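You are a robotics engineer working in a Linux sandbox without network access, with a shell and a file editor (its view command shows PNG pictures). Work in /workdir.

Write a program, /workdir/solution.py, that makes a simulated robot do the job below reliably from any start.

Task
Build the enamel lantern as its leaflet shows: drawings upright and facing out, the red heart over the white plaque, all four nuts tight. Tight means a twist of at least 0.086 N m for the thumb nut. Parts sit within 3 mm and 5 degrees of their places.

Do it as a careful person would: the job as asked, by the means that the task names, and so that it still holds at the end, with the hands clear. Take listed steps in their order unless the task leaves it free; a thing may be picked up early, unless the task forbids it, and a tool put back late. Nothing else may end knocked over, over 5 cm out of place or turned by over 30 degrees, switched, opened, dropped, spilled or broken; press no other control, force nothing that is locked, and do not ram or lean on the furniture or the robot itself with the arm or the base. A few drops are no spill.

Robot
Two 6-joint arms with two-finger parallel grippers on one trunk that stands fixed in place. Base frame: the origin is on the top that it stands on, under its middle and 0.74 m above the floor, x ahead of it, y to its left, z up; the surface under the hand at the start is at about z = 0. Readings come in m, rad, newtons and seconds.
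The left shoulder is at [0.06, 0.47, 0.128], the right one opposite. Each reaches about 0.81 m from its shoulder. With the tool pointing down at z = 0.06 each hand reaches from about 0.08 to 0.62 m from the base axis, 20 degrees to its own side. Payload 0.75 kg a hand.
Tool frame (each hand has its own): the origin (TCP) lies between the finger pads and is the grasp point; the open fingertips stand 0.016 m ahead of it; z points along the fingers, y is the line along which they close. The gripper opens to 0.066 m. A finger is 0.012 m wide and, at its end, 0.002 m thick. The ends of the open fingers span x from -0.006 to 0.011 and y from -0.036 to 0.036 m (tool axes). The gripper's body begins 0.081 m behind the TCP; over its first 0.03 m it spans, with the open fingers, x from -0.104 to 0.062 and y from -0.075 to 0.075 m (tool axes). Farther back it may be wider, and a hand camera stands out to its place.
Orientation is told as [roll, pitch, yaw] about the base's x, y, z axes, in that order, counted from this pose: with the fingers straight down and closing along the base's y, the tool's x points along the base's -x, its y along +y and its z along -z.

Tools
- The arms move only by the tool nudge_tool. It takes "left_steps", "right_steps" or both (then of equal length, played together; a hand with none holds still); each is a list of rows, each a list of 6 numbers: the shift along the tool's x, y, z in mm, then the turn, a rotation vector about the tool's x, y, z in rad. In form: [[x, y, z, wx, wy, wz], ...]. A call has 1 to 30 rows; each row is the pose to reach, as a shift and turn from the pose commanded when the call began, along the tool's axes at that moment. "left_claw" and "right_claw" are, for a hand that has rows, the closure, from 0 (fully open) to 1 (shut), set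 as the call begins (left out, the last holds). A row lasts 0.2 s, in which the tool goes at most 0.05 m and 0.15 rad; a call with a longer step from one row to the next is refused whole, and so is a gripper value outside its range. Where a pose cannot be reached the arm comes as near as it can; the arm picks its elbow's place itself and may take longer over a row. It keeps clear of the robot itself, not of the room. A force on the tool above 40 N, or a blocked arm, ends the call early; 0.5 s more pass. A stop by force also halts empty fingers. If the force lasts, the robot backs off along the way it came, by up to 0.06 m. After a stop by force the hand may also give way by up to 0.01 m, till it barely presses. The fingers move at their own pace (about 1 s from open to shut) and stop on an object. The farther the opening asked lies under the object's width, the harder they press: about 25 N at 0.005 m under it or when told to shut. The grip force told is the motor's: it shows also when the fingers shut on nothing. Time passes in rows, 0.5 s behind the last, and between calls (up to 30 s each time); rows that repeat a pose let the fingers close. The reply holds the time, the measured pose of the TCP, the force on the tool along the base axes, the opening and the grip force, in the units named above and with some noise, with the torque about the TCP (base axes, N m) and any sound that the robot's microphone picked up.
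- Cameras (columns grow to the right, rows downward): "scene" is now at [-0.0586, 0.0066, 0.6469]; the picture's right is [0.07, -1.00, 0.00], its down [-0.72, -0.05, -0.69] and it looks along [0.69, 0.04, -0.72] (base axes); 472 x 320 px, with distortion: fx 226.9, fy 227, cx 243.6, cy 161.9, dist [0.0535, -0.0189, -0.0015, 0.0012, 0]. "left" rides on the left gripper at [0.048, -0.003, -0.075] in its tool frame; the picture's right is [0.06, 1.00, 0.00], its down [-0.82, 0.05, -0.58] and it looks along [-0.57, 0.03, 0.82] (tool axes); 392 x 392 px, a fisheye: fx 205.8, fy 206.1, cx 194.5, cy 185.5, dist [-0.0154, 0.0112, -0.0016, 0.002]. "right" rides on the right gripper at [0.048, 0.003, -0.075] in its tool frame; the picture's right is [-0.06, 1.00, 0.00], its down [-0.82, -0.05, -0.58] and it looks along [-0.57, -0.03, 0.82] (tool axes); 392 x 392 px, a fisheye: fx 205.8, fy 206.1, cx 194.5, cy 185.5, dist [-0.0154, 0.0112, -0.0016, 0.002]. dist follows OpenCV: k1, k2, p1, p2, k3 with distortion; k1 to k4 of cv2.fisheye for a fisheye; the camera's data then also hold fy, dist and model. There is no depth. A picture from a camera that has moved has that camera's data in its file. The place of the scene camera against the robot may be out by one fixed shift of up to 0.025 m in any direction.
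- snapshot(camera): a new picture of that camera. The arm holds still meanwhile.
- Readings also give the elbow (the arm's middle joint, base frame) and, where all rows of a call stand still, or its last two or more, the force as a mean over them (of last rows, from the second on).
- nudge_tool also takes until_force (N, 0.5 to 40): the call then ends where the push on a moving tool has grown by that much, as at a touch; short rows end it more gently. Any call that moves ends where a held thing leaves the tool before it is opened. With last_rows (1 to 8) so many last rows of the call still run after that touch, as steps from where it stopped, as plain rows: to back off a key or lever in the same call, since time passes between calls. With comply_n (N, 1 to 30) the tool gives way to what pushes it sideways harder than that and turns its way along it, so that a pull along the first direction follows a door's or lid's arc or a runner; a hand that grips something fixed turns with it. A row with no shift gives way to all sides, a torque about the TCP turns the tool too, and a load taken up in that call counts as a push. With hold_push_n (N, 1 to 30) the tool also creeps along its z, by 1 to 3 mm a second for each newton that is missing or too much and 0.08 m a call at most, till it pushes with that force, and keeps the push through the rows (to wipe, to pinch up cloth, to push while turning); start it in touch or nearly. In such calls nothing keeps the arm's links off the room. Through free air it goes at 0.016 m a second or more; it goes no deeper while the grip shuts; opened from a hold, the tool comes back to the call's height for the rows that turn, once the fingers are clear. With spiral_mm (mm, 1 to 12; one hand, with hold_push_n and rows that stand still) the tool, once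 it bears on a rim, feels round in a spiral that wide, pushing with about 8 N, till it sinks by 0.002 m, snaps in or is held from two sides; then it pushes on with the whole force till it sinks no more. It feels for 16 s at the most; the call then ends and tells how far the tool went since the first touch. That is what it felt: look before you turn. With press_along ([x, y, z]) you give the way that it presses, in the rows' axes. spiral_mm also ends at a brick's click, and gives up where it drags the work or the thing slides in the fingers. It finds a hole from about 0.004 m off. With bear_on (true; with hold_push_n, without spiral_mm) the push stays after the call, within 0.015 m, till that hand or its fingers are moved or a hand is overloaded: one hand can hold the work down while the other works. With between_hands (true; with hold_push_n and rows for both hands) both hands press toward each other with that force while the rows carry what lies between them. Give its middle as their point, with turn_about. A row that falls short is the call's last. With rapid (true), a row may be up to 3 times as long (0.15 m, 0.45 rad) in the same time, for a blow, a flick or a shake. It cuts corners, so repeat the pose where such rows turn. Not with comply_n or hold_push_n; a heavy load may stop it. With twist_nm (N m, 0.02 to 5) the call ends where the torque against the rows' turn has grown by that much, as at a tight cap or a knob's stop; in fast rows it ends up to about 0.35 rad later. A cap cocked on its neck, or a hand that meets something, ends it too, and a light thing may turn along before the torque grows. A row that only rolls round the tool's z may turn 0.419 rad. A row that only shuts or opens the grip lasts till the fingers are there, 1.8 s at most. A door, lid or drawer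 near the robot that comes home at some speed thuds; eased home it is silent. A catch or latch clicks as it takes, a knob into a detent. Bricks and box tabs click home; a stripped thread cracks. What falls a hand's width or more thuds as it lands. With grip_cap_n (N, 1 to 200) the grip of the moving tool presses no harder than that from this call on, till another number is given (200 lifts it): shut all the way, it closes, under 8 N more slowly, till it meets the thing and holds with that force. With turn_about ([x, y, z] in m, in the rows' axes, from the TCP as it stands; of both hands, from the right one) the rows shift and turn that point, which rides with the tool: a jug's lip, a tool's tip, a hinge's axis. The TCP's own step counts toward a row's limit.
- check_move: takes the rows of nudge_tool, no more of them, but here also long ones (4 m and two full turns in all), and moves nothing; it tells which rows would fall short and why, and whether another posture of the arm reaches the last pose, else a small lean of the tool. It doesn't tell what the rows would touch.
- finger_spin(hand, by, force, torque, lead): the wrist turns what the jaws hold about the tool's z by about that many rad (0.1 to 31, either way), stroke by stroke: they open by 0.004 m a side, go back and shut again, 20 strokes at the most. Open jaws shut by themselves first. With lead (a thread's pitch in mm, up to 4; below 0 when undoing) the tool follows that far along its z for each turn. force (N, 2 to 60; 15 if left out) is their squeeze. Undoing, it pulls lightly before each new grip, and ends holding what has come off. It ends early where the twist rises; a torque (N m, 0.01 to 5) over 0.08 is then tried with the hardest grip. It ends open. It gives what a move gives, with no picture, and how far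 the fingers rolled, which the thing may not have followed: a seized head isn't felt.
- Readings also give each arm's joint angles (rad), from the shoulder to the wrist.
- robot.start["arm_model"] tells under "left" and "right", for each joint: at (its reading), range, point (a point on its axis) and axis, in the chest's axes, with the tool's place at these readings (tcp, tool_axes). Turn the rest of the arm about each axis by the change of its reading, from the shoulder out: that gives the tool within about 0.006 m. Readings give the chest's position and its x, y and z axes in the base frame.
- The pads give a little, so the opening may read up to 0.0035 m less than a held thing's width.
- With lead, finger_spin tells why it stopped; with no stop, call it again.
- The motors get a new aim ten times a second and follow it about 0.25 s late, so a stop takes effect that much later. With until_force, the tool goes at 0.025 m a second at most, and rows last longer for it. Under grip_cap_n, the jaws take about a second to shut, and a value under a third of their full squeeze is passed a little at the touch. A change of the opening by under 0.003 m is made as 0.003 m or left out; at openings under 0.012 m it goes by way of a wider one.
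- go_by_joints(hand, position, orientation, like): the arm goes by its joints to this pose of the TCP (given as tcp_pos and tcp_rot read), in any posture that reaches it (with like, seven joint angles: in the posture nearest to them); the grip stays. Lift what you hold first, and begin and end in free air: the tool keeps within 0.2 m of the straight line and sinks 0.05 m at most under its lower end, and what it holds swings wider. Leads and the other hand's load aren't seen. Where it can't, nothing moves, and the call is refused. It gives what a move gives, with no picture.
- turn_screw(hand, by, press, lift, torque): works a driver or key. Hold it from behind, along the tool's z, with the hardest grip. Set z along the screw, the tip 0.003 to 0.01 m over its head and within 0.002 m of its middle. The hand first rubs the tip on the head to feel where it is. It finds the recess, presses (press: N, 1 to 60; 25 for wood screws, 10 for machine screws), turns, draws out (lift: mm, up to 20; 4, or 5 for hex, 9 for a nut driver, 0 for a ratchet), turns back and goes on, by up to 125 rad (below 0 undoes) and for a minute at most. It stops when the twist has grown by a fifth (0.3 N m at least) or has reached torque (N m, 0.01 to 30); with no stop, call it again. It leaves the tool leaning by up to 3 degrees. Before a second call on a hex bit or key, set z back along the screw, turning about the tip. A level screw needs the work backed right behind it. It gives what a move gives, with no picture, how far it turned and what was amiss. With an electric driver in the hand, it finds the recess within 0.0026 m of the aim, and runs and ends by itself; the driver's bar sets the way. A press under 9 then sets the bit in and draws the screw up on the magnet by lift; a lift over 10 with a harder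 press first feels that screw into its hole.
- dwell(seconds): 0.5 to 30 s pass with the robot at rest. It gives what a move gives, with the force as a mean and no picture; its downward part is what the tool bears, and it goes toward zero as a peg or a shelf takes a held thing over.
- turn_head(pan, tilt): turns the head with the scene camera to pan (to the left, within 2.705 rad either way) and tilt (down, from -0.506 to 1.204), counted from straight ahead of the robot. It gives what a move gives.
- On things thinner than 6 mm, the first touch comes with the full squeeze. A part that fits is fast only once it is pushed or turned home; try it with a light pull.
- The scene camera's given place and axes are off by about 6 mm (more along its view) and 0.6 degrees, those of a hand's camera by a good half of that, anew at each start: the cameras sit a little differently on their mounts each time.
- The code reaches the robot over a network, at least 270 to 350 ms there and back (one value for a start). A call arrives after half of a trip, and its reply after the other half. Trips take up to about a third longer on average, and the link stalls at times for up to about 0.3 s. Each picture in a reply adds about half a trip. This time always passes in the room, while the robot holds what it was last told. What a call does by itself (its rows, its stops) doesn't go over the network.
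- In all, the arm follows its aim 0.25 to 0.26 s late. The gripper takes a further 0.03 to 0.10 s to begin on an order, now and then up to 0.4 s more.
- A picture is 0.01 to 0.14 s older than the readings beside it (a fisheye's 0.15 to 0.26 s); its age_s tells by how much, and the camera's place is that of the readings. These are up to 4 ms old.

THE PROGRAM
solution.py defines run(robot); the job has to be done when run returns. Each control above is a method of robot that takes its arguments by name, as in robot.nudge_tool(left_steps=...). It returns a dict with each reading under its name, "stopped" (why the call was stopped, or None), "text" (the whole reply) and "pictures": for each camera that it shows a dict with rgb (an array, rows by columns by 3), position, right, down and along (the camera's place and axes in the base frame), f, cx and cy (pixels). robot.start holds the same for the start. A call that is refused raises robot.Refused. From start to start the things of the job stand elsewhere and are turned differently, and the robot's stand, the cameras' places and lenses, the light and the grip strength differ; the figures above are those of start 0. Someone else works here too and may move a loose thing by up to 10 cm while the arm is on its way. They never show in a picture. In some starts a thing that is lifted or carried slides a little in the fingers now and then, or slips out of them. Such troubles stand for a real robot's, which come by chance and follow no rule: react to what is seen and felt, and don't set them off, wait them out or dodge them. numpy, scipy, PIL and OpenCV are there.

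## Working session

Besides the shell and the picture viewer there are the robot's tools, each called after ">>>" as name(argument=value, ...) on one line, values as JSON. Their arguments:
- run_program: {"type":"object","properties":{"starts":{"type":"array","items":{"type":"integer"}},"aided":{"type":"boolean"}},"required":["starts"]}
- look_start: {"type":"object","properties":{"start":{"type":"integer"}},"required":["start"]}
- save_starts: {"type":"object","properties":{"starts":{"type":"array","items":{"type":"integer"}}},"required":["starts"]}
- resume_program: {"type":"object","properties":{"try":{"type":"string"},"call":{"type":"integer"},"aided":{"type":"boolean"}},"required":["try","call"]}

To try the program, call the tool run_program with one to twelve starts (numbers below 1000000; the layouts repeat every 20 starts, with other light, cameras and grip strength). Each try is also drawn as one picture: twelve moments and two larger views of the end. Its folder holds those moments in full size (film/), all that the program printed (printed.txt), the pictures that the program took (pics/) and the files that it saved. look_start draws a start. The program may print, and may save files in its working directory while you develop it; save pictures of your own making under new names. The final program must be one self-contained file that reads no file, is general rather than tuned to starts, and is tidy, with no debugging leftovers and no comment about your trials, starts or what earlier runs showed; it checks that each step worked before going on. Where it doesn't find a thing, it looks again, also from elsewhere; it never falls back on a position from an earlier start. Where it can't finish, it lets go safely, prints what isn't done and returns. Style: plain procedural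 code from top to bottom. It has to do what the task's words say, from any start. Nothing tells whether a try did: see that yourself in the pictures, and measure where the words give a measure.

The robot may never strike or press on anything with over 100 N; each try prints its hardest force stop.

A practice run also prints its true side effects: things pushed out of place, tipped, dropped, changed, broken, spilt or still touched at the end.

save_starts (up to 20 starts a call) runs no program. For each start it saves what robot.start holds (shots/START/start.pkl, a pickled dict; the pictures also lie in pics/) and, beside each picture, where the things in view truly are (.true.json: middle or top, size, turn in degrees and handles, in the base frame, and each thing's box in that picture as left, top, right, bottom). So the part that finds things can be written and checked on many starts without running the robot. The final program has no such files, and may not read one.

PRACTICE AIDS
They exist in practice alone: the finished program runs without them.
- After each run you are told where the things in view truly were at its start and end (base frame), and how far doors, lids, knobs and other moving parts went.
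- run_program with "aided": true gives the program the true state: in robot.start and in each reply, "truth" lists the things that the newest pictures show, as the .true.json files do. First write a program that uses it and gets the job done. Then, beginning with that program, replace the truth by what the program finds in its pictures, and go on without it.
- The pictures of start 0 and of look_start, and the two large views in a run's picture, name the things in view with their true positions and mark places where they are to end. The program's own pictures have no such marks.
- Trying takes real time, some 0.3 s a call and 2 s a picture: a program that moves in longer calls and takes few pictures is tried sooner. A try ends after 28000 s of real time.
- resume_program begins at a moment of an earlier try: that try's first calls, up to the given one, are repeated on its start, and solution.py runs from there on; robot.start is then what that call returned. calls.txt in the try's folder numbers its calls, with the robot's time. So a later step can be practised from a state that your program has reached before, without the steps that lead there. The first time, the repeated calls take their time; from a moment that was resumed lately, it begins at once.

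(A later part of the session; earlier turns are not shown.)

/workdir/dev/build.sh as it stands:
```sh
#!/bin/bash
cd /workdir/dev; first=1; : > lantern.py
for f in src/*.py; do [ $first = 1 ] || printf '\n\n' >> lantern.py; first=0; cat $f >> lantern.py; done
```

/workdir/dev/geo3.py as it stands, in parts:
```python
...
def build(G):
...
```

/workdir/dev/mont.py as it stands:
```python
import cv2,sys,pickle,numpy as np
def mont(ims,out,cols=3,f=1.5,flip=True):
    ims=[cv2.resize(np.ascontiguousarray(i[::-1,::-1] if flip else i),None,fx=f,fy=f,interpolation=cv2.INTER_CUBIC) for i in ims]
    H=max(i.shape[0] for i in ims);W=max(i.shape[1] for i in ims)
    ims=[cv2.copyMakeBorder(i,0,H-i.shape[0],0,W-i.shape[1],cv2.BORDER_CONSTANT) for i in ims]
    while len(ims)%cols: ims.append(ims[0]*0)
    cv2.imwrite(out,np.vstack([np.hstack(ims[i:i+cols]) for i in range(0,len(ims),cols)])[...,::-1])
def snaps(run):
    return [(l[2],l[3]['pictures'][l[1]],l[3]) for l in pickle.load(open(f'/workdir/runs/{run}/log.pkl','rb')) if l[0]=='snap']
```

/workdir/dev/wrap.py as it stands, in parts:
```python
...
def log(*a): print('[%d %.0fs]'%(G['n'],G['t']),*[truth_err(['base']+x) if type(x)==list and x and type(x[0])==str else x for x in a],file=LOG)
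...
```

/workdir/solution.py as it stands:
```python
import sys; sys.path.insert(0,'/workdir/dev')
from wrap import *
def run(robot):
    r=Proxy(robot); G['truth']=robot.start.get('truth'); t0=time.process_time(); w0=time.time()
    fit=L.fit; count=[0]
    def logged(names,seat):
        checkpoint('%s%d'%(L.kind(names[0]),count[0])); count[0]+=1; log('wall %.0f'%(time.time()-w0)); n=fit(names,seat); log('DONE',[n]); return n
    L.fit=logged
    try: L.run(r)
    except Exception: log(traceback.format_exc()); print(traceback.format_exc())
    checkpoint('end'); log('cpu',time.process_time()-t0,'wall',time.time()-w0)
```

```bash
cd /workdir; cat dev/src/d_seeing.py dev/src/f_survey.py
```

```text
# ---------------------------------------------------------------- seeing

FAINT, CLEAR = 0.34, 0.45


def finger_points(hand, points, side):
    return (np.array(points) * MM + [0, ARMS[hand]["opening"] / 2, 0]) * [1, side, 1]


def blind_spots(pic, hand):
    """The pixels of a hand's picture that show fingers or lie outside the lens."""
    height, width = pic["rgb"].shape[:2]
    v, u = np.mgrid[:height, :width]
    mask = ((np.hypot(u - pic["cx"], v - pic["cy"]) > pic["f"]) | (v > 0.86 * height)).astype(np.uint8)
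    for owner, side, piece in product(HANDS, (1, -1), FINGER_PIECES):
        P = carry(inverse(where(hand + " lens")) @ where(owner), finger_points(owner, piece, side))
        if owner == hand or P[:, 2].min() > 0:
            P = P + np.linspace(0, 0.5, 5)[:, None, None, None] * (P[:, None] - P)
            cv2.fillConvexPoly(mask, cv2.convexHull(project(pic, P.reshape(-1, 3)).round().astype(np.int32)), 1)
    return cv2.dilate(mask, np.ones((5, 5))) > 0


def prepare(camera, pic):
    """Readies a picture for measuring; its lens frame takes up the small errors that belong to it alone."""
    if camera == "scene":
        attach("scene lens", "scene mount", from_axes(pic["position"], [pic["right"], pic["down"], pic["along"]]),
               [0.1] * 3 + [0.5] * 3)
        blind = np.zeros(pic["rgb"].shape[:2], bool)
    else:
        attach(camera + " lens", camera + " mount", np.eye(4), [0.05] * 3 + [0.6] * 3)
        blind = blind_spots(pic, camera)
    return dict(pic, lens=camera + " lens", blind=blind, image=cv2.GaussianBlur(pic["rgb"].astype(np.float32), (0, 0), 0.6))


def picture(camera):
    return prepare(camera, STATE["robot"].snapshot(camera=camera)["pictures"][camera])


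def in_picture(pic, M, edges):
    """Edge points of a frame at pose M: their pixels, their normals there and how they move with the frame."""
    lens = where(pic["lens"])
    R, P = lens[:3, :3], carry(M, edges[:, :3])
    local = carry(inverse(lens), P)
    uv = project(pic, local)
    slope = np.stack([(project(pic, local + 1e-6 * R[k]) - uv) / 1e-6 for k in range(3)], 2)
    tangent = np.einsum("nij,nj->ni", slope, edges[:, 3:] @ M[:3, :3].T)
    normal = unit(tangent)[:, ::-1] * [-1, 1]
    slope = np.einsum("ni,nij->nj", normal, slope)
    return dict(uv=uv, normal=normal, slope=np.c_[slope, np.cross(P - M[:3, 3], slope)], depth=norm(local),
                weight=np.minimum(1.5 * norm(tangent) * norm(local) / pic["f"], 1) * (local[:, 2] > 0))


def only(edges, keep):
    return {key: value[keep] for key, value in edges.items()}


def finger_edges(pic, hand):
    lines = [line(*finger_points(hand, ends, side)[::side], 2 * MM) for side in (1, -1) for ends in FINGER_EDGES]
    edges = in_picture(pic, where(hand), np.vstack(lines))
    return dict(edges, step=np.full((len(edges["uv"]), 3), -0.577))


def part_edges(pic, name):
    """The visible edge points of a part, with the step in colour that each should show."""
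    poses, lens = all_poses(), where(pic["lens"])
    eye = lens[:3, 3]
    edges = outline(FRAMES[name]["solids"], carry(inverse(poses[name]), eye))
    edges = in_picture(pic, poses[name], edges)
    size = np.array(pic["blind"].shape[::-1])
    u, v = np.clip(edges["uv"].round(), 0, size - 1).astype(int).T
    edges = only(edges, (edges["uv"] > 4).all(1) & (edges["uv"] < size - 5).all(1) & (edges["weight"] > 0.2) & ~pic["blind"][v, u])
    if not len(edges["uv"]):
        return edges
    across = np.vstack([edges["uv"] + k * edges["normal"] for k in (-1.1, -0.1, 0.1, 1.1)])
    depth, owner, colour = cast(poses, eye, rays(pic, across) @ lens[:3, :3].T)
    tones = np.log(colour + 20).reshape(4, -1, 3)
    step, blurred = tones[2] - tones[1], tones[3] - tones[0]
    in_sight = (depth.reshape(4, -1)[1:3].max(0) > 0.995 * edges["depth"]) & (owner.reshape(4, -1)[1:3] == name).any(0)
    return only(dict(edges, step=unit(blurred)), in_sight & (norm(blurred) > 0.3) & (norm(blurred - step) < 0.7 * norm(blurred)))


def edge_peaks(image, edges, reach):
    """For each expected edge point the best steps across it: offsets in pixels and strengths up to 1."""
    s = np.arange(-reach - 1, reach + 1.01, 0.5)
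    normal = edges["normal"]
    grid = edges["uv"][:, None] + s[:, None] * normal[:, None]
    profile = 0
    for k in (-1, 0, 1):
        q = (grid + k * normal[:, None, ::-1] * [1, -1]).astype(np.float32)
        profile = profile + cv2.remap(image, q[..., 0], q[..., 1], cv2.INTER_CUBIC, borderMode=cv2.BORDER_REPLICATE) / 3
    shade = edges["step"].mean(1, keepdims=True)
    hue = edges["step"] - shade
    rise = profile[:, 2:] - profile[:, :-2]
    tint = norm(np.cross(profile[:, 2:], profile[:, :-2])) / (cv2.blur(norm(profile), (13, 1))[:, 1:-1] + 1)
    size = np.hypot(norm(rise), tint * (1 + 6 * norm(hue)[:, None]))
    a, b, c = size[:, :-2], size[:, 1:-1], size[:, 2:]
    offset = s[2:-2] + 0.25 * (a - c) / np.minimum(a - 2 * b + c, -1e-6)
    change = rise[:, 1:-1] / (profile[:, 2:-2] + 25)
    strength = np.hypot(1.7 * np.maximum(change.mean(2) * np.sign(shade), 0),
                        2.5 * np.maximum(np.einsum("nkc,nc->nk", change, hue / (norm(hue)[:, None] + 0.03)), 0))
    strength = np.where((b >= a) & (b > c), strength, 0)
    best = np.argsort(-strength, 1)[:, :2 + reach // 8]
    offset, strength = np.take_along_axis(offset, best, 1), np.take_along_axis(strength, best, 1)
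    return np.where(strength > 0, offset, 99), strength ** 2 / (strength ** 2 + 0.06 ** 2) * edges["weight"][:, None]


def best_match(J, offset, strength, start, tries):
    """The unknowns (standard normal beforehand) that lay most edge points on a step; also weights and fits."""
    count, size = J.shape
    X = np.vstack([start, RANDOM.normal(size=(tries, size)) * RANDOM.uniform(0.3, 1.6, (tries, 1))])
    wide = ((3, 40), (2.5, 30), (2, 20), (1.5, 15), (1.1, 10), (0.8, 8)) if tries else ()
    rows = np.arange(count)
    offset, strength = offset.astype(np.float32), strength.astype(np.float32)
    for width, keep in wide + ((0.8, 5), (0.6, 3), (0.5, 1), (0.5, 1), (0.5, 1)):
        fits = strength / (1 + ((offset - (X @ J.T).astype(np.float32)[..., None]) / width) ** 2)
        top = fits.max(2)
        i = np.argsort(0.5 * (X * X).sum(1) - top.sum(1))[:keep]
        pick = fits[i].argmax(2)
        weight = top[i] ** 2 / np.maximum(strength[rows, pick], 1e-6) / width ** 2 / 4
        X = np.linalg.solve((J.T * weight[:, None]) @ J + np.eye(size), ((weight * offset[rows, pick]) @ J)[..., None])[..., 0]
    return X[0], weight[0], top[i[0]]


def measure(pic, name, least=CLEAR):
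    """Lays a part (or a hand's fingers) on the picture. Returns the share of its edges that fit, and learns from it if that is enough."""
    H = relative(name, pic["lens"])
    shared = STATE["cov"] @ H.T
    size = max([solid["half"].max() for solid in FRAMES[name]["solids"]], default=np.inf)
    depth = difference(where(name), where(pic["lens"])) * [1, 1, 1, 0, 0, 0] * 0.2 * MM / size
    root = np.linalg.cholesky(H @ shared + np.outer(depth, depth) + np.diag((np.array([0.08] * 3 + [0.7] * 3) * MM) ** 2))
    gain = np.linalg.solve(root, shared.T).T
    before, x, score = STATE["mean"].copy(), np.zeros(6), 0.0
    for most, tries in ((36, 500), (5, 30), (2, 0)):
        edges = finger_edges(pic, name) if name in ARMS else part_edges(pic, name)
        if len(edges["uv"]) < 10:
            STATE["mean"] = before
            return 0.0
        J = edges["slope"] @ root
        reach = int(np.clip(3.5 * np.percentile(norm(J), 90) + 2, 2, most))
        offset, strength = edge_peaks(pic["image"], edges, reach)
        x, weight, top = best_match(J, offset + (J @ x)[:, None], strength, x, min(tries, 4 * reach * reach))
        STATE["mean"] = before + gain @ x
        score = top.sum() / edges["weight"].sum()
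    if score < least:
        STATE["mean"] = before
    else:
        STATE["cov"] -= gain @ (np.eye(6) - np.linalg.inv(J.T * weight @ J + np.eye(6))) @ gain.T
    return score


def patches(pic, name):
    """Places where the picture, laid flat, shows a patch like the part's, the clearest first."""
    z, height, radius, contrast = LOOKS[kind(name)]
    x, y = np.mgrid[0.0:0.58:0.0025, -0.5:0.55:0.0025]
    points = np.dstack([x, y, (z + height) * MM + 0 * x])
    uv = project(pic, carry(inverse(where(pic["lens"])), points)).astype(np.float32)
    c = np.log(pic["image"] + 12)
    layers = np.dstack([c[..., 1], c[..., 0] - c[..., 1], c[..., 1] - c[..., 2], np.ones_like(c[..., 0])])
    flat = cv2.remap(layers * ~pic["blind"][..., None], uv[..., 0], uv[..., 1], cv2.INTER_LINEAR)
    length = 22 * (name in ENAMELS)
    n = int((1.5 * radius + 6 + length) / 2.5)
    dx, dy = 2.5 * np.abs(np.mgrid[-n:n + 1, -n:n + 1])
    d = np.hypot(dx, np.maximum(dy - length, 0))
    inner, outer = [cv2.filter2D(flat, -1, zone / zone.sum()) for zone in (d < radius, (d > 1.15 * radius + 3) & (d <= 1.5 * radius + 6))]
    seen = (inner / (inner[..., 3:] + 1e-6) - outer / (outer[..., 3:] + 1e-6))[..., :3] / [0.1, 0.035, 0.04]
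    wanted = np.array(contrast) / [0.1, 0.035, 0.04]
    amount = seen @ wanted / (wanted @ wanted)
    fit = np.minimum(amount, 0.8 + 0.2 * amount) - 0.8 * norm(seen - amount[..., None] * wanted) / norm(wanted)
    fit = np.where((inner[..., 3] > 0.7) & (outer[..., 3] > 0.5), fit, 0)
    peaks = (fit >= cv2.dilate(fit, np.ones((n, n)))) & (fit > 0.25)
    order = np.argsort(-fit[peaks])[:30]
    return points[peaks][order] - [0, 0, height * MM], fit[peaks][order]


def suppose(pic, name, M):
    """Sets a part down at about this pose, as seen from the picture's lens."""
    turn = [0, 0, 0] if kind(name) in ROUND else [0, 50 * (name in ENAMELS), 80]
    attach(name, None, M, [100, 100, 3 if kind(name) in ROUND else 0.5] + turn)
    FRAMES[name]["solids"] = RACKED.get(name, SHAPES[kind(name)])
    observe(relative(name, pic["lens"])[:2], np.zeros(2), [4 + LOOKS[kind(name)][1] / 4] * 2)


def find(pic, name):
    """Seeks a part anywhere in the picture, apart from where other parts are known to be. Tells whether it was found."""
    FRAMES.get(name, {}).update(solids=[])
    others = {other: M for other, M in all_poses().items() if other in PARTS and FRAMES[other]["parent"] != name}
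    eye = where(pic["lens"])[:3, 3]
    least = 0.5 if kind(name) == "nut" else 0.38
    best, most = None, 0.0
    for spot, clearness in zip(*patches(pic, name)):
        middle = spot + [0, 0, LOOKS[kind(name)][1] * MM]
        nearby = unit(middle + np.r_[np.zeros((1, 3)), 0.005 * np.eye(3)[:2], -0.005 * np.eye(3)[:2]] - eye)
        if (cast(others, eye, nearby)[1] != "table").sum() > 2 or clearness < most:
            continue
        suppose(pic, name, pose(spot))
        before = remember()
        score = measure(pic, name, 0)
        if score > least and score ** 2 * clearness > most and all(norm(M[:2, 3] - where(name)[:2, 3]) > 0.016 for M in others.values()):
            best, most = upright(*where(name)[:2, 3], spot[2], heading(where(name))), score ** 2 * clearness
        recall(before)
        FRAMES[name]["solids"] = []
    if best is not None:
        suppose(pic, name, best)
        measure(pic, name, least)
    return best is not None


def follow_up(pic, name, loose, little, much):
    """Measures a part whose frame (loose) has shifted by a little since the last look, or perhaps by much or by more."""
    fade(loose, 1, little)
    before = remember()
    best, after = measure(pic, name, FAINT), remember()
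    for times in (1, 3):
        if times == 1 or best < 0.62:
            recall(before)
            fade(loose, 1, np.array(much) * times)
            score = measure(pic, name)
            if score > max(best + 0.04, CLEAR):
                best, after = score, remember()
    recall(after)
    return best
# ---------------------------------------------------------------- finding the kit

def known(name):
    return bool(FRAMES.get(name, {}).get("solids"))


def fitted(name):
    return FRAMES.get(name, {}).get("parent") == "base"


def loose_parts():
    return [name for name in PARTS[1:] if not FRAMES.get(name, {}).get("parent")]


def look_round(wanted):
    """Finds all loose parts anew from the head. What is wanted and not seen from there, the hands look for."""
    for hand in HANDS:
        park(hand)
    pic = picture("scene")
    for name in loose_parts():
        FRAMES.get(name, {}).update(solids=[])
    if not known("base") or see_lantern(pic) < CLEAR:
        find(pic, "base")
    for name in loose_parts():
        find(pic, name)
    for x, y in ((0.2, 0.12), (0.35, 0.15), (0.3, 0.33), (0.15, 0.25)):
        for hand in HANDS:
            if all(known(name) for name in wanted):
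                return
            travel(hand, tool_pose(x, y * ARMS[hand]["side"], 0.2, -0.8 * ARMS[hand]["side"], -0.2))
            pic = picture(hand)
            for name in wanted:
                known(name) or find(pic, name)
            park(hand)


def look_for(wanted):
    for _ in range(3):
        look_round(wanted)
        if all(map(known, wanted)):
            return
    raise RuntimeError("nowhere to be seen: " + ", ".join(kind(name) for name in wanted if not known(name)))


def survey():
    """Finds the parts, then takes the measure of both arms on the base and its neighbours."""
    for hand in HANDS:
        measure(prepare(hand, STATE["robot"].start["pictures"][hand]), hand)
    for hand in HANDS:
        park(hand)
        for opening in (0.02, OPEN):
            set_opening(hand, opening)
            measure(picture(hand), hand)
    look_for(["base", "frame", *ENAMELS, *POSTS])
    for hand in HANDS:
        x, y, _ = where("base")[:3, 3]
        side = ARMS[hand]["side"]
        for dx, dy, z, yaw, lean in ((0, 0.06, 0.2, -0.9, 0.2), (0.02, 0.14, 0.16, 0.0, 0.0), (0, 0.06, 0.15, -1.57, 0.4)):
            travel(hand, tool_pose(x + dx, y + side * dy, z, side * yaw, lean))
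            pic = picture(hand)
            for name in ("base", "frame", *POSTS):
                measure(pic, name, 0.55)
        park(hand)
    turn, STATE["board"] = heading(where("base")), where("base")
    for rack, parts in (("stand", POSTS), ("rack", ENAMELS), ("cradle", ["frame"])):
        attach(rack, None, upright(*np.mean([where(name)[:3, 3] for name in parts], 0), turn), np.zeros(6))
```

```bash
cd /workdir; cat dev/src/e_arms.py; cat dev/ov.py dev/ovc.py dev/ed.py dev/seg.sh dev/stat.py dev/sol_steps.py
```

```text
# ---------------------------------------------------------------- moving the arms

JOINTS = [0, 1, 3, 4, 5, 6]
SHOULDER = np.eye(6)[1]
DOWN = np.diag([-1.0, 1, -1])
OPEN = 0.066
FRICTION = np.array([5, 10, 5, 2, 1.5, 3]) * MM
BACK_OFF = np.array([12, -16, -16, -16, 20, 16]) * MM
SLACK = np.array([0.4] * 3 + [1.5] * 3)


def read_pose(reading, hand):
    return pose(reading[hand + "_tcp_pos"], Rotation.from_euler("xyz", reading[hand + "_tcp_rot"]).as_matrix() @ DOWN)


def take_reading(reading):
    STATE["reading"] = reading
    for hand, arm in ARMS.items():
        q = np.array(reading[hand + "_joint angles"])[JOINTS]
        exact = solve(forward, hand, read_pose(reading, hand), q)
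        q = q if exact is None or np.abs(exact - q).max() > 0.05 else exact
        kept = np.exp(-norm(q - arm.get("q", q)) / 0.8 - min(20 * norm(q - arm.get("q", q)), 0.2))
        fade(hand, kept, SLACK * np.sqrt(1 - kept ** 2))
        arm.update(q=q, opening=reading[hand + "_opening"])


def set_up(robot):
    start = robot.start
    FRAMES.clear()
    STATE.update(robot=robot, mean=np.zeros(0), cov=np.zeros((0, 0)))
    attach("trunk", None, np.eye(4), np.zeros(6))
    attach("scene mount", None, np.eye(4), [12, 12, 12, 8, 8, 8])
    chest = from_axes(start["chest position"], start["chest axes"])
    for hand, side in zip(HANDS, (1, -1)):
        model = start["arm_model"][hand]
        ARMS[hand] = dict(axes=unit(np.array(model["axis"])[JOINTS]) @ chest[:3, :3].T,
                          points=carry(chest, np.array(model["point"])[JOINTS]), at=np.array(model["at"])[JOINTS],
                          range=np.array(model["range"])[JOINTS], tool=chest @ from_axes(model["tcp"], model["tool_axes"]),
                          slot=reserve([15, 10, 10, 50, 40, 60, 15, 15, 5, 5, 4, 6, 6]), side=side, aim=read_pose(start, hand),
                          lag=np.c_[np.zeros(6), FRICTION], lag_cov=np.eye(2) * (FRICTION / 3)[:, None, None] ** 2, held=None)
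        attach(hand, None, np.eye(4), SLACK)
        axes = [(0.05996 * side, 0.9982, 0), (-0.8167, 0.04912 * side, -0.57494), (-0.57391, 0.03438 * side, 0.8182)]
        attach(hand + " mount", hand, from_axes((0.048, -0.00288 * side, -0.075), axes), [3.5, 3.5, 3.5, 5, 5, 5])
    take_reading(start)


def lose(hand):
    name, ARMS[hand]["held"] = ARMS[hand]["held"], None
    FRAMES[name].update(parent=None, solids=[])
    raise RuntimeError("the %s is no longer in the %s hand" % (kind(name), hand))


def play(hand, aims, **options):
    """Runs the tool through these aims, which are poses as the motors read them. Tells whether nothing stopped it."""
    arm = ARMS[hand]
    rows = [arm["aim"]]
    for M in aims:
        start, step = rows[-1], difference(M, rows[-1])
        n = int(max(norm(step[:3]) / 0.048, norm(step[3:]) / 0.13)) + 1
        rows += [shifted(start, step * k / n) for k in range(1, n + 1)]
    for i in range(1, len(rows), 20):
        steps = [(difference(inverse(arm["aim"]) @ M, np.eye(4)) * [1000, 1000, 1000, 1, 1, 1]).tolist() for M in rows[i:i + 20]]
        reading = STATE["robot"].nudge_tool(**{hand + "_steps": steps}, **options)
        take_reading(reading)
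        arm["aim"] = rows[i:i + 20][-1]
        stopped = reading["stopped"] or any("out of reach" in key for key in reading)
        if stopped:
            arm["aim"] = read_pose(reading, hand)
        if arm["held"] and ("left the tool" in str(stopped) or arm["opening"] / MM < GRIPS[kind(arm["held"])]["width"] - 8):
            lose(hand)
        if stopped:
            return False
    return True


def follow(hand, path, learn=True, rest=True, **options):
    """Takes the joints along a path. Each is aimed past it by its sag and its friction, which are learnt in free air.

    With rest, the aim goes back to the middle of the friction band at the end, so that the joints do not creep on.
    """
    arm = ARMS[hand]
    start, path = arm["q"], np.array(path)
    ways = np.clip(np.diff(np.vstack([start, path]), axis=0) / 2e-4, -1, 1)
    aims = list(path + arm["lag"][:, 0] + arm["lag"][:, 1] * ways)
    aims += [aims[-1], aims[-1], path[-1] + arm["lag"][:, 0]] if rest else []
    done = play(hand, [forward(hand, q)[0] for q in aims], **options)
    moved = min(norm(path[-1] - start), 0.6) + 0.01
    arm["lag_cov"] += np.diag([0.015 ** 2, 0.001 ** 2]) * moved ** 1.5
    for j in np.flatnonzero(np.abs(ways[-1]) == 1) if done and learn and rest else ():
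        shared = arm["lag_cov"][j] @ [1, ways[-1, j]]
        gain = shared / (shared @ [1, ways[-1, j]] + 0.0025 ** 2)
        arm["lag"][j] += gain * np.clip(path[-1, j] - arm["q"][j], -0.025, 0.025)
        arm["lag_cov"][j] -= np.outer(gain, shared)
    return done


def joints_for(hand, goal, near=None):
    """Joint angles that truly bring the tool to the goal, or None where they would come too near their limits."""
    arm = ARMS[hand]
    if near is None:
        out = goal[:2, 3] - 0.2 * goal[:2, 2] - arm["points"][0, :2]
        bearing = np.arctan2(out[1], out[0])
        near = np.array([-arm["side"] * bearing, 0.3, 1.2, 0, 1.4, arm["side"] * wrapped(heading(goal @ pose(R=DOWN)) - bearing)])
    error = STATE["mean"][FRAMES[hand]["slot"]]
    q = solve(true_forward, hand, goal @ inverse(pose(error[:3], rot(error[3:]))), near)
    low, high = arm["range"].T + [[0.1, 0.1, 0.37, 0.1, 2.0, 0.08], [-0.08] * 6]
    return q if q is not None and (low < q).all() and (q < high).all() else None


def reach(hand, goal, near=None):
    q = joints_for(hand, goal, near)
    if q is None:
        raise RuntimeError("the %s hand cannot reach %s" % (hand, goal[:3, 3].round(3)))
    return q


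def glide(hand, goal, pace=0.008, **options):
    """Moves the tool along a straight line, at most this far in a row and more slowly at both ends."""
    start, path = where(hand), [ARMS[hand]["q"]]
    step = difference(goal, start)
    n = int(1.5 * max(norm(step[:3]) / pace, norm(step[3:]) / 0.1)) + 1
    for t in ease(np.arange(1, n + 1) / n):
        path.append(reach(hand, shifted(start, step * t), path[-1]))
    return follow(hand, path[1:], **options)


def settle(hand, goal):
    """Backs every joint off, which lifts the tool, and eases it in at the goal: joints that stick cannot make small steps."""
    q = reach(hand, goal, ARMS[hand]["q"])
    follow(hand, [q + BACK_OFF * share for share in (0.7, 1, 0.8, 0.6, 0.45, 0.3, 0.2, 0.12, 0.06, 0.02, 0)])


def dip_way(hand, name):
    """How a held part moves, for each metre down, and how far the shoulder turns for that."""
    way = at_point(forward(hand, ARMS[hand]["q"])[1], where(name)[:3, 3])[:, 1]
    return -way / way[2], -1 / way[2]


def dip(hand, name, depth):
    """Lowers a held part by the shoulder alone, so that the other joints stay stuck where they are."""
    turn = SHOULDER * dip_way(hand, name)[1] * depth
    follow(hand, [ARMS[hand]["q"] + turn * t for t in np.linspace(0, 1, int(abs(depth) / 0.002) + 2)[1:]], learn=False)


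def roll(hand, angle, step=0.4, wait=0, **options):
    """Turns the tool about its own axis, after some rows at rest for the fingers. Returns why it was stopped, if it was."""
    arm, n = ARMS[hand], int(abs(angle) / step) + 1
    rows = [[0, 0, 0, 0, 0, float(angle * max(k, 0) / n)] for k in range(1 - wait, n + 1)]
    reading = STATE["robot"].nudge_tool(**{hand + "_steps": rows}, **options)
    take_reading(reading)
    arm["aim"] = read_pose(reading, hand) if reading["stopped"] else arm["aim"] @ upright(0, 0, 0, angle)
    return reading["stopped"]


def roll_angle(hand, q):
    """The last joint's angle, counted in the sense that tightens a nut."""
    M, J = forward(hand, q)
    return q[5] * np.sign(J[3:, 5] @ M[:3, 2])


def set_opening(hand, opening, squeeze=200):
    closure = float(np.clip(1 - opening / OPEN, 0, 1))
    play(hand, [ARMS[hand]["aim"]] * 5, grip_cap_n=squeeze, **{hand + "_claw": closure})


def hand_points(opening):
    """Points on the hand's fingers, camera and body, in the tool's axes."""
    fingers = np.array([a + (b - a) * t for piece in np.array(FINGER_PIECES) for i, a in enumerate(piece) for b in piece[:i]
                        for t in np.linspace(0, 1, int(norm(b - a) / 8) + 2)]) + [0, opening / MM / 2, 0]
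    rail, back, camera = np.mgrid[-38:33:7, -75:76:7.5, -111:-80:30], np.mgrid[-104:-38:7, -28:29:7, -111:-85:25], np.mgrid[35:66:6, -18:19:6, -68:-67]
    return np.vstack([fingers, fingers * [1, -1, 1]] + [grid.reshape(3, -1).T for grid in (rail, back, camera)]) * MM


def arm_points(hand, q, opening):
    """Points on the hand, and on the middle line of the wrist and the forearm."""
    M, J = forward(hand, q)
    elbow, wrist = [np.linalg.lstsq(np.vstack([np.cross(np.eye(3), J[3:, j]).T for j in pair]), J[:3, pair].T.ravel(), rcond=None)[0]
                    for pair in ([2, 3], [4, 5])]
    return carry(M, hand_points(opening)), np.vstack([np.linspace(carry(M, (0, 0, -0.11)), wrist, 8), np.linspace(wrist, elbow, 16)])


def clearance(points, poses):
    """The least distance from these points to the table and to the parts at these poses."""
    least = points[:, 2].min()
    for name, M in poses.items():
        near = carry(inverse(M), points[norm(points[:, :2] - M[:2, 3]) < 0.13])
        least = min([least] + [distance(solid, near).min() for solid in FRAMES[name]["solids"] if len(near)])
    return least


def moving_points(hand, opening):
    """Points on the hand and on the underside of what it holds, in the tool's axes."""
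    points, name = [hand_points(opening)], ARMS[hand]["held"]
    for solid in FRAMES[name]["solids"] if name else ():
        grid = solid["middle"] + solid["half"] * np.mgrid[-1:1:9j, -1:1:9j, -1:0].reshape(3, -1).T
        points.append(carry(inverse(where(hand)) @ where(name), np.vstack([solid["edges"][:, :3], grid[distance(solid, grid) < 0.001]])))
    return np.vstack(points)


def travel(hand, goal, opening=None, **options):
    """Swings the arm to the goal, lifted by the shoulder where the hand or what it holds needs the room."""
    arm = ARMS[hand]
    start, end = arm["q"], reach(hand, goal)
    poses = {name: M for name, M in all_poses().items() if name != arm["held"]}
    points = moving_points(hand, max(arm["opening"], opening or 0))
    ends = [(M[:3, 3], 0.8 * clearance(carry(M, points), poses)) for M in (where(hand), goal)]
    n = int(1.5 * np.abs((end - start) * [0.5, 0.5, 0.4, 0.35, 0.35, 0.33]).max() / 0.045) + 2
    rows, between = np.arange(-12, n + 13), np.arange(1, 4 * n) / 4
    path, need = [start + np.outer(ease(t / n), end - start) for t in (rows, between)], np.zeros(len(between))
    for i, q in enumerate(path[1]):
        room = min([0.028] + [gap + 0.3 * norm(true_forward(hand, q)[0][:3, 3] - place) for place, gap in ends])
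        while need[i] < 0.55 and clearance(carry(true_forward(hand, q - need[i] * SHOULDER)[0], points), poses) < room:
            need[i] += 0.02
    lift = np.maximum(need - 0.05 * np.maximum(np.abs(between - rows[:, None]) - 1, 0), 0).max(1)
    keep = np.r_[lift[:13] > 0, np.ones(n, bool), lift[n + 12:-1] > 0]
    if opening:
        options[hand + "_claw"] = 1 - opening / OPEN
    if not follow(hand, (path[0] - lift[:, None] * SHOULDER)[keep], **options):
        raise RuntimeError("the %s arm was stopped on its way" % hand)


def rise(hand, height, pace=0.008):
    """Lifts the tool straight up, or by the shoulder alone where the arm is too stretched for that."""
    if all(joints_for(hand, raised(where(hand), h), ARMS[hand]["q"]) is not None for h in (0, height)):
        glide(hand, raised(where(hand), height), pace)
    else:
        dip(hand, hand, -height)


def tool_pose(x, y, z, yaw=0.0, lean=0.0):
    """The tool pointing down and turned by yaw; with lean, its camera's side is the lower one."""
    return pose((x, y, z), rot((0, 0, yaw)) @ rot((0, -lean, 0)) @ DOWN)


def park(hand):
    x, y, _ = ARMS[hand]["points"][0]
    ARMS[hand]["watching"] = False
    if norm(where(hand)[:2, 3] - [x + 0.25, y]) > 0.03:
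        travel(hand, tool_pose(x + 0.25, y, 0.26), rest=False)
"""usage: ov.py run call,call,.. [f] [crop u0,v0,u1,v1] [raw]"""
import sys,glob,pickle,os; sys.path.insert(0,'/workdir/dev')
import numpy as np,cv2, lantern as L, dbg
from mont import mont
np.set_printoptions(precision=2,suppress=True,linewidth=200)
def load(run,n):
    fs=sorted(glob.glob(f'/workdir/runs/{run}/ov/*.pkl'),key=lambda f:int(os.path.basename(f)[:-4])); ns=[int(os.path.basename(f)[:-4]) for f in fs]
    d=pickle.load(open(fs[ns.index(n)],'rb'))
    L.STATE.clear(); L.STATE.update(d['S']); L.FRAMES.clear(); L.FRAMES.update(d['F']); L.ARMS.clear(); L.ARMS.update(d['A'])
    L.SEATS.update(d.get('E',{}))
    for k,f in L.FRAMES.items():
        if f['solids']: f['solids']=L.RACKED[k] if k in L.RACKED and not f['parent'] else L.SHAPES[L.kind(k)]
    pic=d['pic']; pic['rgb']=cv2.imdecode(pic['png'],1)
    pic['image']=cv2.GaussianBlur(pic['rgb'].astype(np.float32),(0,0),0.6)
    pic['blind']=np.zeros(pic['rgb'].shape[:2],bool) if d['cam']=='scene' else L.blind_spots(pic,d['cam'])
    return pic,d
def calls(run): return sorted(int(os.path.basename(f)[:-4]) for f in glob.glob(f'/workdir/runs/{run}/ov/*.pkl'))
if __name__=='__main__':
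    f=float(sys.argv[3]) if len(sys.argv)>3 else 2; ims=[]
    for item in sys.argv[2].split(','):
        run,n=(item.split(':') if ':' in item else (sys.argv[1],item))
        pic,d=load(run,int(n)); im=dbg.overlay(pic,[] if 'raw' in sys.argv else d['names'],f)
        if d['cam']!='scene': im=np.ascontiguousarray(im[::-1,::-1])
        if len(sys.argv)>4 and ',' in sys.argv[4]: a=(np.array(eval(sys.argv[4]))*f).astype(int); im=np.ascontiguousarray(im[a[1]:a[3],a[0]:a[2]])
        cv2.putText(im,str(n),(5,20),0,.7,(255,255,0),2); ims.append(im)
    mont(ims,'/workdir/tmp/a.png',cols=min(len(ims),max(1,1700//ims[0].shape[1])),f=1,flip=False)
"""usage: ovc.py run call:name,... [size] [cols]; crops round a part: raw and overlay"""
import sys; sys.path.insert(0,'/workdir/dev')
from ov import *
def crop(pic,names,size,raw=False,margin=8):
    uv=np.vstack([L.in_picture(pic,L.where(n),np.vstack([s['edges'] for s in L.FRAMES[n]['solids']]))['uv'] for n in names[:1]]); uv=np.clip(uv,0,391)
    c=((uv.min(0)+uv.max(0))/2); r=(uv.max(0)-uv.min(0)).max()/2+margin; f=int(size/2/r)+1
    im=dbg.overlay(pic,[] if raw else names,f); im=cv2.copyMakeBorder(im,*[200*f]*4,0); a=((c-r+200)*f).astype(int); b=((c+r+200)*f).astype(int)
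    return np.ascontiguousarray(cv2.resize(im[a[1]:b[1],a[0]:b[0]],(size,size),interpolation=cv2.INTER_AREA)[::-1,::-1])
if __name__=='__main__':
    ims=[]; size=int(sys.argv[3]) if len(sys.argv)>3 else 330
    for item in sys.argv[2].split(','):
        *run,n,name=item.split(':'); pic,d=load(run[0] if run else sys.argv[1],int(n)); raw=name.endswith('!'); names=name.rstrip('!').replace('_',' ').split('+')
        im=crop(pic,names,size,raw); cv2.putText(im,n,(5,20),0,.6,(255,255,0),2); ims.append(im)
    mont(ims,'/workdir/tmp/a.png',cols=min(len(ims),int(sys.argv[4]) if len(sys.argv)>4 else 1600//size),f=1,flip=False)
def sub(path, old, new, count=1):
    s=open(path).read()
    assert s.count(old)>=1, (path, old)
    open(path,'w').write(s.replace(old,new,count))
P='/workdir/dev/src/'
a,b,c,d,e,f,g,z=[P+n+'.py' for n in 'a_geometry b_kit c_filter d_seeing e_arms f_survey g_handling z_run'.split()]
#!/bin/bash
# seg.sh RUN from to regex width   (from/to: call numbers)
awk -v a=$2 -v b=$3 '{n=substr($1,2)+0} /^\[/{p=(n>=a&&n<=b)} p' /workdir/runs/$1/log.txt | grep -E "${4:-.}" | sed -E 's/ +/ /g; s/\[ /[/g; s/; the commanded pose is now the measured one//' | cut -c1-${5:-150}
import sys,re,glob,collections
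for run in sorted(sum([glob.glob('/workdir/runs/'+p) for p in sys.argv[1:]],[]),key=lambda r:int(r.split('start')[1])):
    out=[];cur=None
    for l in open(run+'/log.txt'):
        m=re.search(r'CHECKPOINT ([a-z]+)',l)
        if m: cur=[m.group(1)[:2],0,0,'']; out.append(cur)
        elif cur:
            if 'line_up' in l: cur[1]+=1
            if 'NOT IN' in l: cur[3]+='n'
            if 'FAIL' in l: cur[3]+='F'
            if 'passed its limit' in l: cur[3]+='!'
            if 'left the tool' in l: cur[3]+='L'
            if '] home' in l: cur[2]+=1
            if 'plan pass' in l: cur[3]+='p'
            if '] stroke' in l: cur[2]+=1
    print(run.split('/')[-1][4:],' '.join('%s%d%s%s'%(a,b,'h%d'%c if c>1 else '',d[:8]) for a,b,c,d in out[:-1]), re.search(r'^\[.*?\]',l).group(0) if l.startswith('[') else '')
import sys; sys.path.insert(0,'/workdir/dev')
from wrap import *
from lantern import *
RESUME='022_start9/ck_blue8.pkl'
N=3
def run(robot):
    r=begin(robot,RESUME); t0=time.process_time()
    try:
        if not known('base'): L.survey(); log(truth_err(L.PARTS))
        if RESUME and "fresh" in globals(): look_round([])
        done=sum(f['parent']=='base' for f in FRAMES.values())
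        for i,(names,seat) in list(enumerate(steps()))[done:done+N]:
            checkpoint('%s%d'%(kind(names[0]),i)); n=L.fit(names,seat); log(truth_err(['base',n]))
        checkpoint('end'); log('cpu',time.process_time()-t0)
    except Exception: log(traceback.format_exc())
    flush()
```

```bash
cd /workdir/dev; cat > final.sh <<'EOF'
#!/bin/bash
# writes the self-contained program
cd /workdir/dev; bash build.sh; grep -vE '^\s*log\(' lantern.py > /workdir/solution.py; python -m pyflakes /workdir/solution.py 2>/dev/null; python -c "import ast;ast.parse(open('/workdir/solution.py').read())"; grep -n 'log(' /workdir/solution.py | grep -v np.log; wc -l /workdir/solution.py
EOF
bash final.sh; bash seg.sh 033_start5 620 700 "pic|line_up|centre|stroke|FAIL|dip|seen|true|!!" 200; python ov.py 033_start5 636,639 2
```

```text
1420 /workdir/solution.py
[621 1506s] pic left nut3=0.89
[623 1509s] pic left nut3=0.81
[627 1518s] pic left nut3=0.91
[632 1536s] pic right base=0.77 frame=0.62 nut1=0.47 nut2=0.54 nut3=0.69
[633 1536s] pic left base=0.54 frame=0.48 nut1=0.20 nut2=0.25 nut3=0.77
[635 1539s] pic right base=0.74 frame=0.63 nut1=0.46 nut2=0.54 nut3=0.81
[636 1539s] line_up nut 3 [-1.6 5.6 -9.8 2.2 2.7 71.7] sd [0.9 1.6 0.5 29.5 8.9 18.5]
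[636 1539s] pic left base=0.66 frame=0.14 nut1=0.07 nut2=0.21 nut3=0.79
[638 1545s] pic right base=0.73 frame=0.63 nut1=0.45 nut2=0.54 nut3=0.58
[639 1545s] line_up nut 3 [-1.1 -5.5 0. -1.3 0.5 -84.5] sd [0.4 0.7 0.8 30.5 9.8 10. ]
[639 1545s] pic left base=0.51 frame=0.54 nut1=0.80 nut3=0.77
[641 1550s] pic right base=0.76 frame=0.64 nut1=0.44 nut2=0.56 nut3=0.72
[642 1550s] line_up nut 3 [-1.1 1.6 1.2 5.7 3.1 -0.9] sd [0.4 0.6 0.6 30.6 9.3 10. ]
[642 1550s] pic left base=0.42 frame=0.53 nut1=0.66 nut2=0.65 nut3=0.82
[644 1555s] pic right base=0.72 frame=0.64 nut1=0.47 nut2=0.60 nut3=0.67
[645 1555s] line_up nut 3 [4.6 1.4 -1.9 -1.1 -0.9 36. ] sd [0.9 1.4 0.6 30.9 9.5 16.9]
[645 1555s] pic left base=0.53 frame=0.13 nut1=0.11 nut2=0.27 nut3=0.81
[647 1561s] pic right base=0.76 frame=0.64 nut1=0.50 nut2=0.54 nut3=0.71
[648 1561s] line_up nut 3 [-3.2 -3.5 1.9 -1.6 -2.6 -27.4] sd [0.9 1.8 0.7 30.7 10. 20.8]
[648 1561s] pic left base=0.54 frame=0.52 nut1=0.23 nut3=0.74
[650 1566s] pic right base=0.76 frame=0.64 nut1=0.47 nut2=0.59
[651 1566s] line_up nut 3 [-0.1 5.6 -0.6 1. 1.2 67.1] sd [0.9 1.5 0.7 30.5 9.8 18. ]
[651 1566s] pic left base=0.62 frame=0.13 nut1=0.12 nut2=0.26 nut3=0.80
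[653 1572s] pic right base=0.73 frame=0.63 nut1=0.44 nut2=0.56 nut3=0.64
[654 1572s] line_up nut 3 [-0.2 -2.3 -0.7 0.2 -0.4 -34.7] sd [0.7 1.4 0.7 31.3 10.6 17. ]
[654 1572s] pic left base=0.57 frame=0.18 nut1=0.18 nut3=0.77
[656 1577s] pic right base=0.74 frame=0.64 nut1=0.44 nut2=0.57
[657 1577s] line_up nut 3 [0.8 2.8 0.9 -7.4 -1.2 45.7] sd [1. 1.4 0.7 31.1 10.3 16.5]
[657 1577s] pic left base=0.65 frame=0.12 nut1=0.07 nut3=0.77
[659 1582s] pic right base=0.73 frame=0.64 nut1=0.47 nut2=0.57 nut3=0.70
[660 1582s] line_up nut 3 [-2.3 -5.6 -0.8 1.9 1.5 -82.2] sd [0.4 0.5 0.6 30.2 10.6 11.2]
[660 1582s] pic left base=0.50 frame=0.52 nut1=0.75 nut3=0.79
[662 1588s] pic right base=0.76 frame=0.63 nut1=0.49 nut2=0.58
[663 1588s] line_up nut 3 [0.8 4.2 -0.4 -1.7 -1.7 78.4] sd [0.9 1.5 0.6 30.1 10.1 18.1]
[663 1588s] pic left base=0.62 frame=0.13 nut1=0.07 nut2=0.19 nut3=0.83
[665 1593s] pic right base=0.74 frame=0.63 nut1=0.47 nut2=0.58 nut3=0.69
[666 1593s] line_up nut 3 [1.5 -3.1 -0.5 -2.8 -2.8 -36.1] sd [0.9 1.3 0.7 31. 10.9 16.8]
[666 1593s] pic left base=0.60 frame=0.18 nut1=0.20 nut3=0.82
[668 1598s] pic right base=0.76 frame=0.64 nut1=0.48 nut2=0.57
[669 1598s] line_up nut 3 [0. 2.8 0.8 -0.1 2.4 22.9] sd [1. 1.7 0.7 30.8 10.6 19.1]
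[669 1598s] pic left base=0.59 frame=0.13 nut1=0.19 nut2=0.12 nut3=0.79
[672 1606s] pic right base=0.75 frame=0.64 nut1=0.48 nut2=0.58 nut3=0.73
[673 1606s] pic left base=0.41 frame=0.47 nut1=0.44 nut2=0.67 nut3=0.79
[675 1609s] pic right base=0.75 frame=0.63 nut1=0.46 nut2=0.59 nut3=0.74
[676 1609s] line_up nut 3 [-1. 0.7 -11.9 7.7 5.5 -7.1] sd [0.3 0.9 1.4 38.8 12.2 12.8]
[676 1609s] pic left base=0.36 frame=0.55 nut1=0.75 nut2=0.57 nut3=0.79
[678 1615s] pic right base=0.77 frame=0.63 nut1=0.49 nut2=0.60 nut3=0.65
[679 1615s] line_up nut 3 [0.1 -1.7 -1.4 10.9 -2.5 3.9] sd [0.4 0.6 0.7 43.2 13.5 14.6]
[679 1615s] pic left base=0.51 frame=0.55 nut1=0.82 nut3=0.82
[681 1620s] pic right base=0.77 frame=0.63 nut1=0.51 nut2=0.60
[682 1620s] line_up nut 3 [0.5 0.2 0.2 -6.8 -1.1 2.5] sd [0.3 0.5 0.7 41.7 13.5 14.3]
[682 1620s] pic left base=0.57 frame=0.58 nut1=0.74 nut3=0.76
[683 1624s] dip l 5 at [273.6 45.8 126.3] miss [0.5 -0.4 4.7] dq [0.4 -5. -7.7 -2.4 6.7 0.4] F [-2. 4.3 1.8] op 18.5
[683 1624s] dipped -0.7305430672646601
[684 1624s] pic right base=0.76 frame=0.62 nut1=0.48 nut2=0.62
[685 1624s] seen NOT IN -0.5647785312034798 [-1.7 -0.9 6.4 19.4 4.8 -39.5] base[-2.4 0.3 -1.4]([0.24, 0.004, 0.057], [0.006, 0.109], -88.0, 0) nut3[-5.4 1.5 1. ]([0.279, 0.046, 0.115], [0.107, 0.123],
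[685 1624s] pic left base=0.59 frame=0.15 nut1=0.17 nut3=0.76
[687 1628s] pic right base=0.75 frame=0.65 nut1=0.54 nut2=0.61 nut3=0.71
[688 1628s] pic left base=0.51 frame=0.23 nut1=0.32 nut2=0.27 nut3=0.80
[690 1632s] pic right base=0.74 frame=0.64 nut1=0.53 nut2=0.58 nut3=0.69
[691 1632s] line_up nut 3 [-1.8 2.3 -9.3 -1.4 0.8 7.5] sd [0.3 0.6 0.7 37.1 13.8 14.8]
[691 1632s] pic left base=0.52 frame=0.52 nut1=0.69 nut2=0.50 nut3=0.80
[693 1637s] pic right base=0.76 frame=0.64 nut1=0.47 nut2=0.62
[694 1637s] line_up nut 3 [0.3 0.6 -0.4 0.7 0.2 3.5] sd [1. 1.8 0.7 36. 13.8 23.7]
[694 1637s] pic left base=0.50 frame=0.50 nut1=0.36 nut2=0.48 nut3=0.82
[696 1642s] pic right base=0.75 frame=0.65 nut1=0.50 nut2=0.60
[697 1642s] line_up nut 3 [1.1 0.9 -1.1 -2. -0.3 14.8] sd [0.9 1.6 0.7 35.1 13.8 21.1]
[697 1642s] pic left base=0.56 frame=0.15 nut1=0.20 nut2=0.23 nut3=0.79
[699 1648s] pic right base=0.73 frame=0.65 nut1=0.50 nut2=0.60
[700 1648s] line_up nut 3 [-1.1 -0.6 -0.4 -2.9 -0.5 -18.7] sd [0.3 0.5 0.7 34.4 13.8 14.7]
[700 1648s] pic left base=0.51 frame=0.56 nut1=0.68 nut2=0.68 nut3=0.81
```

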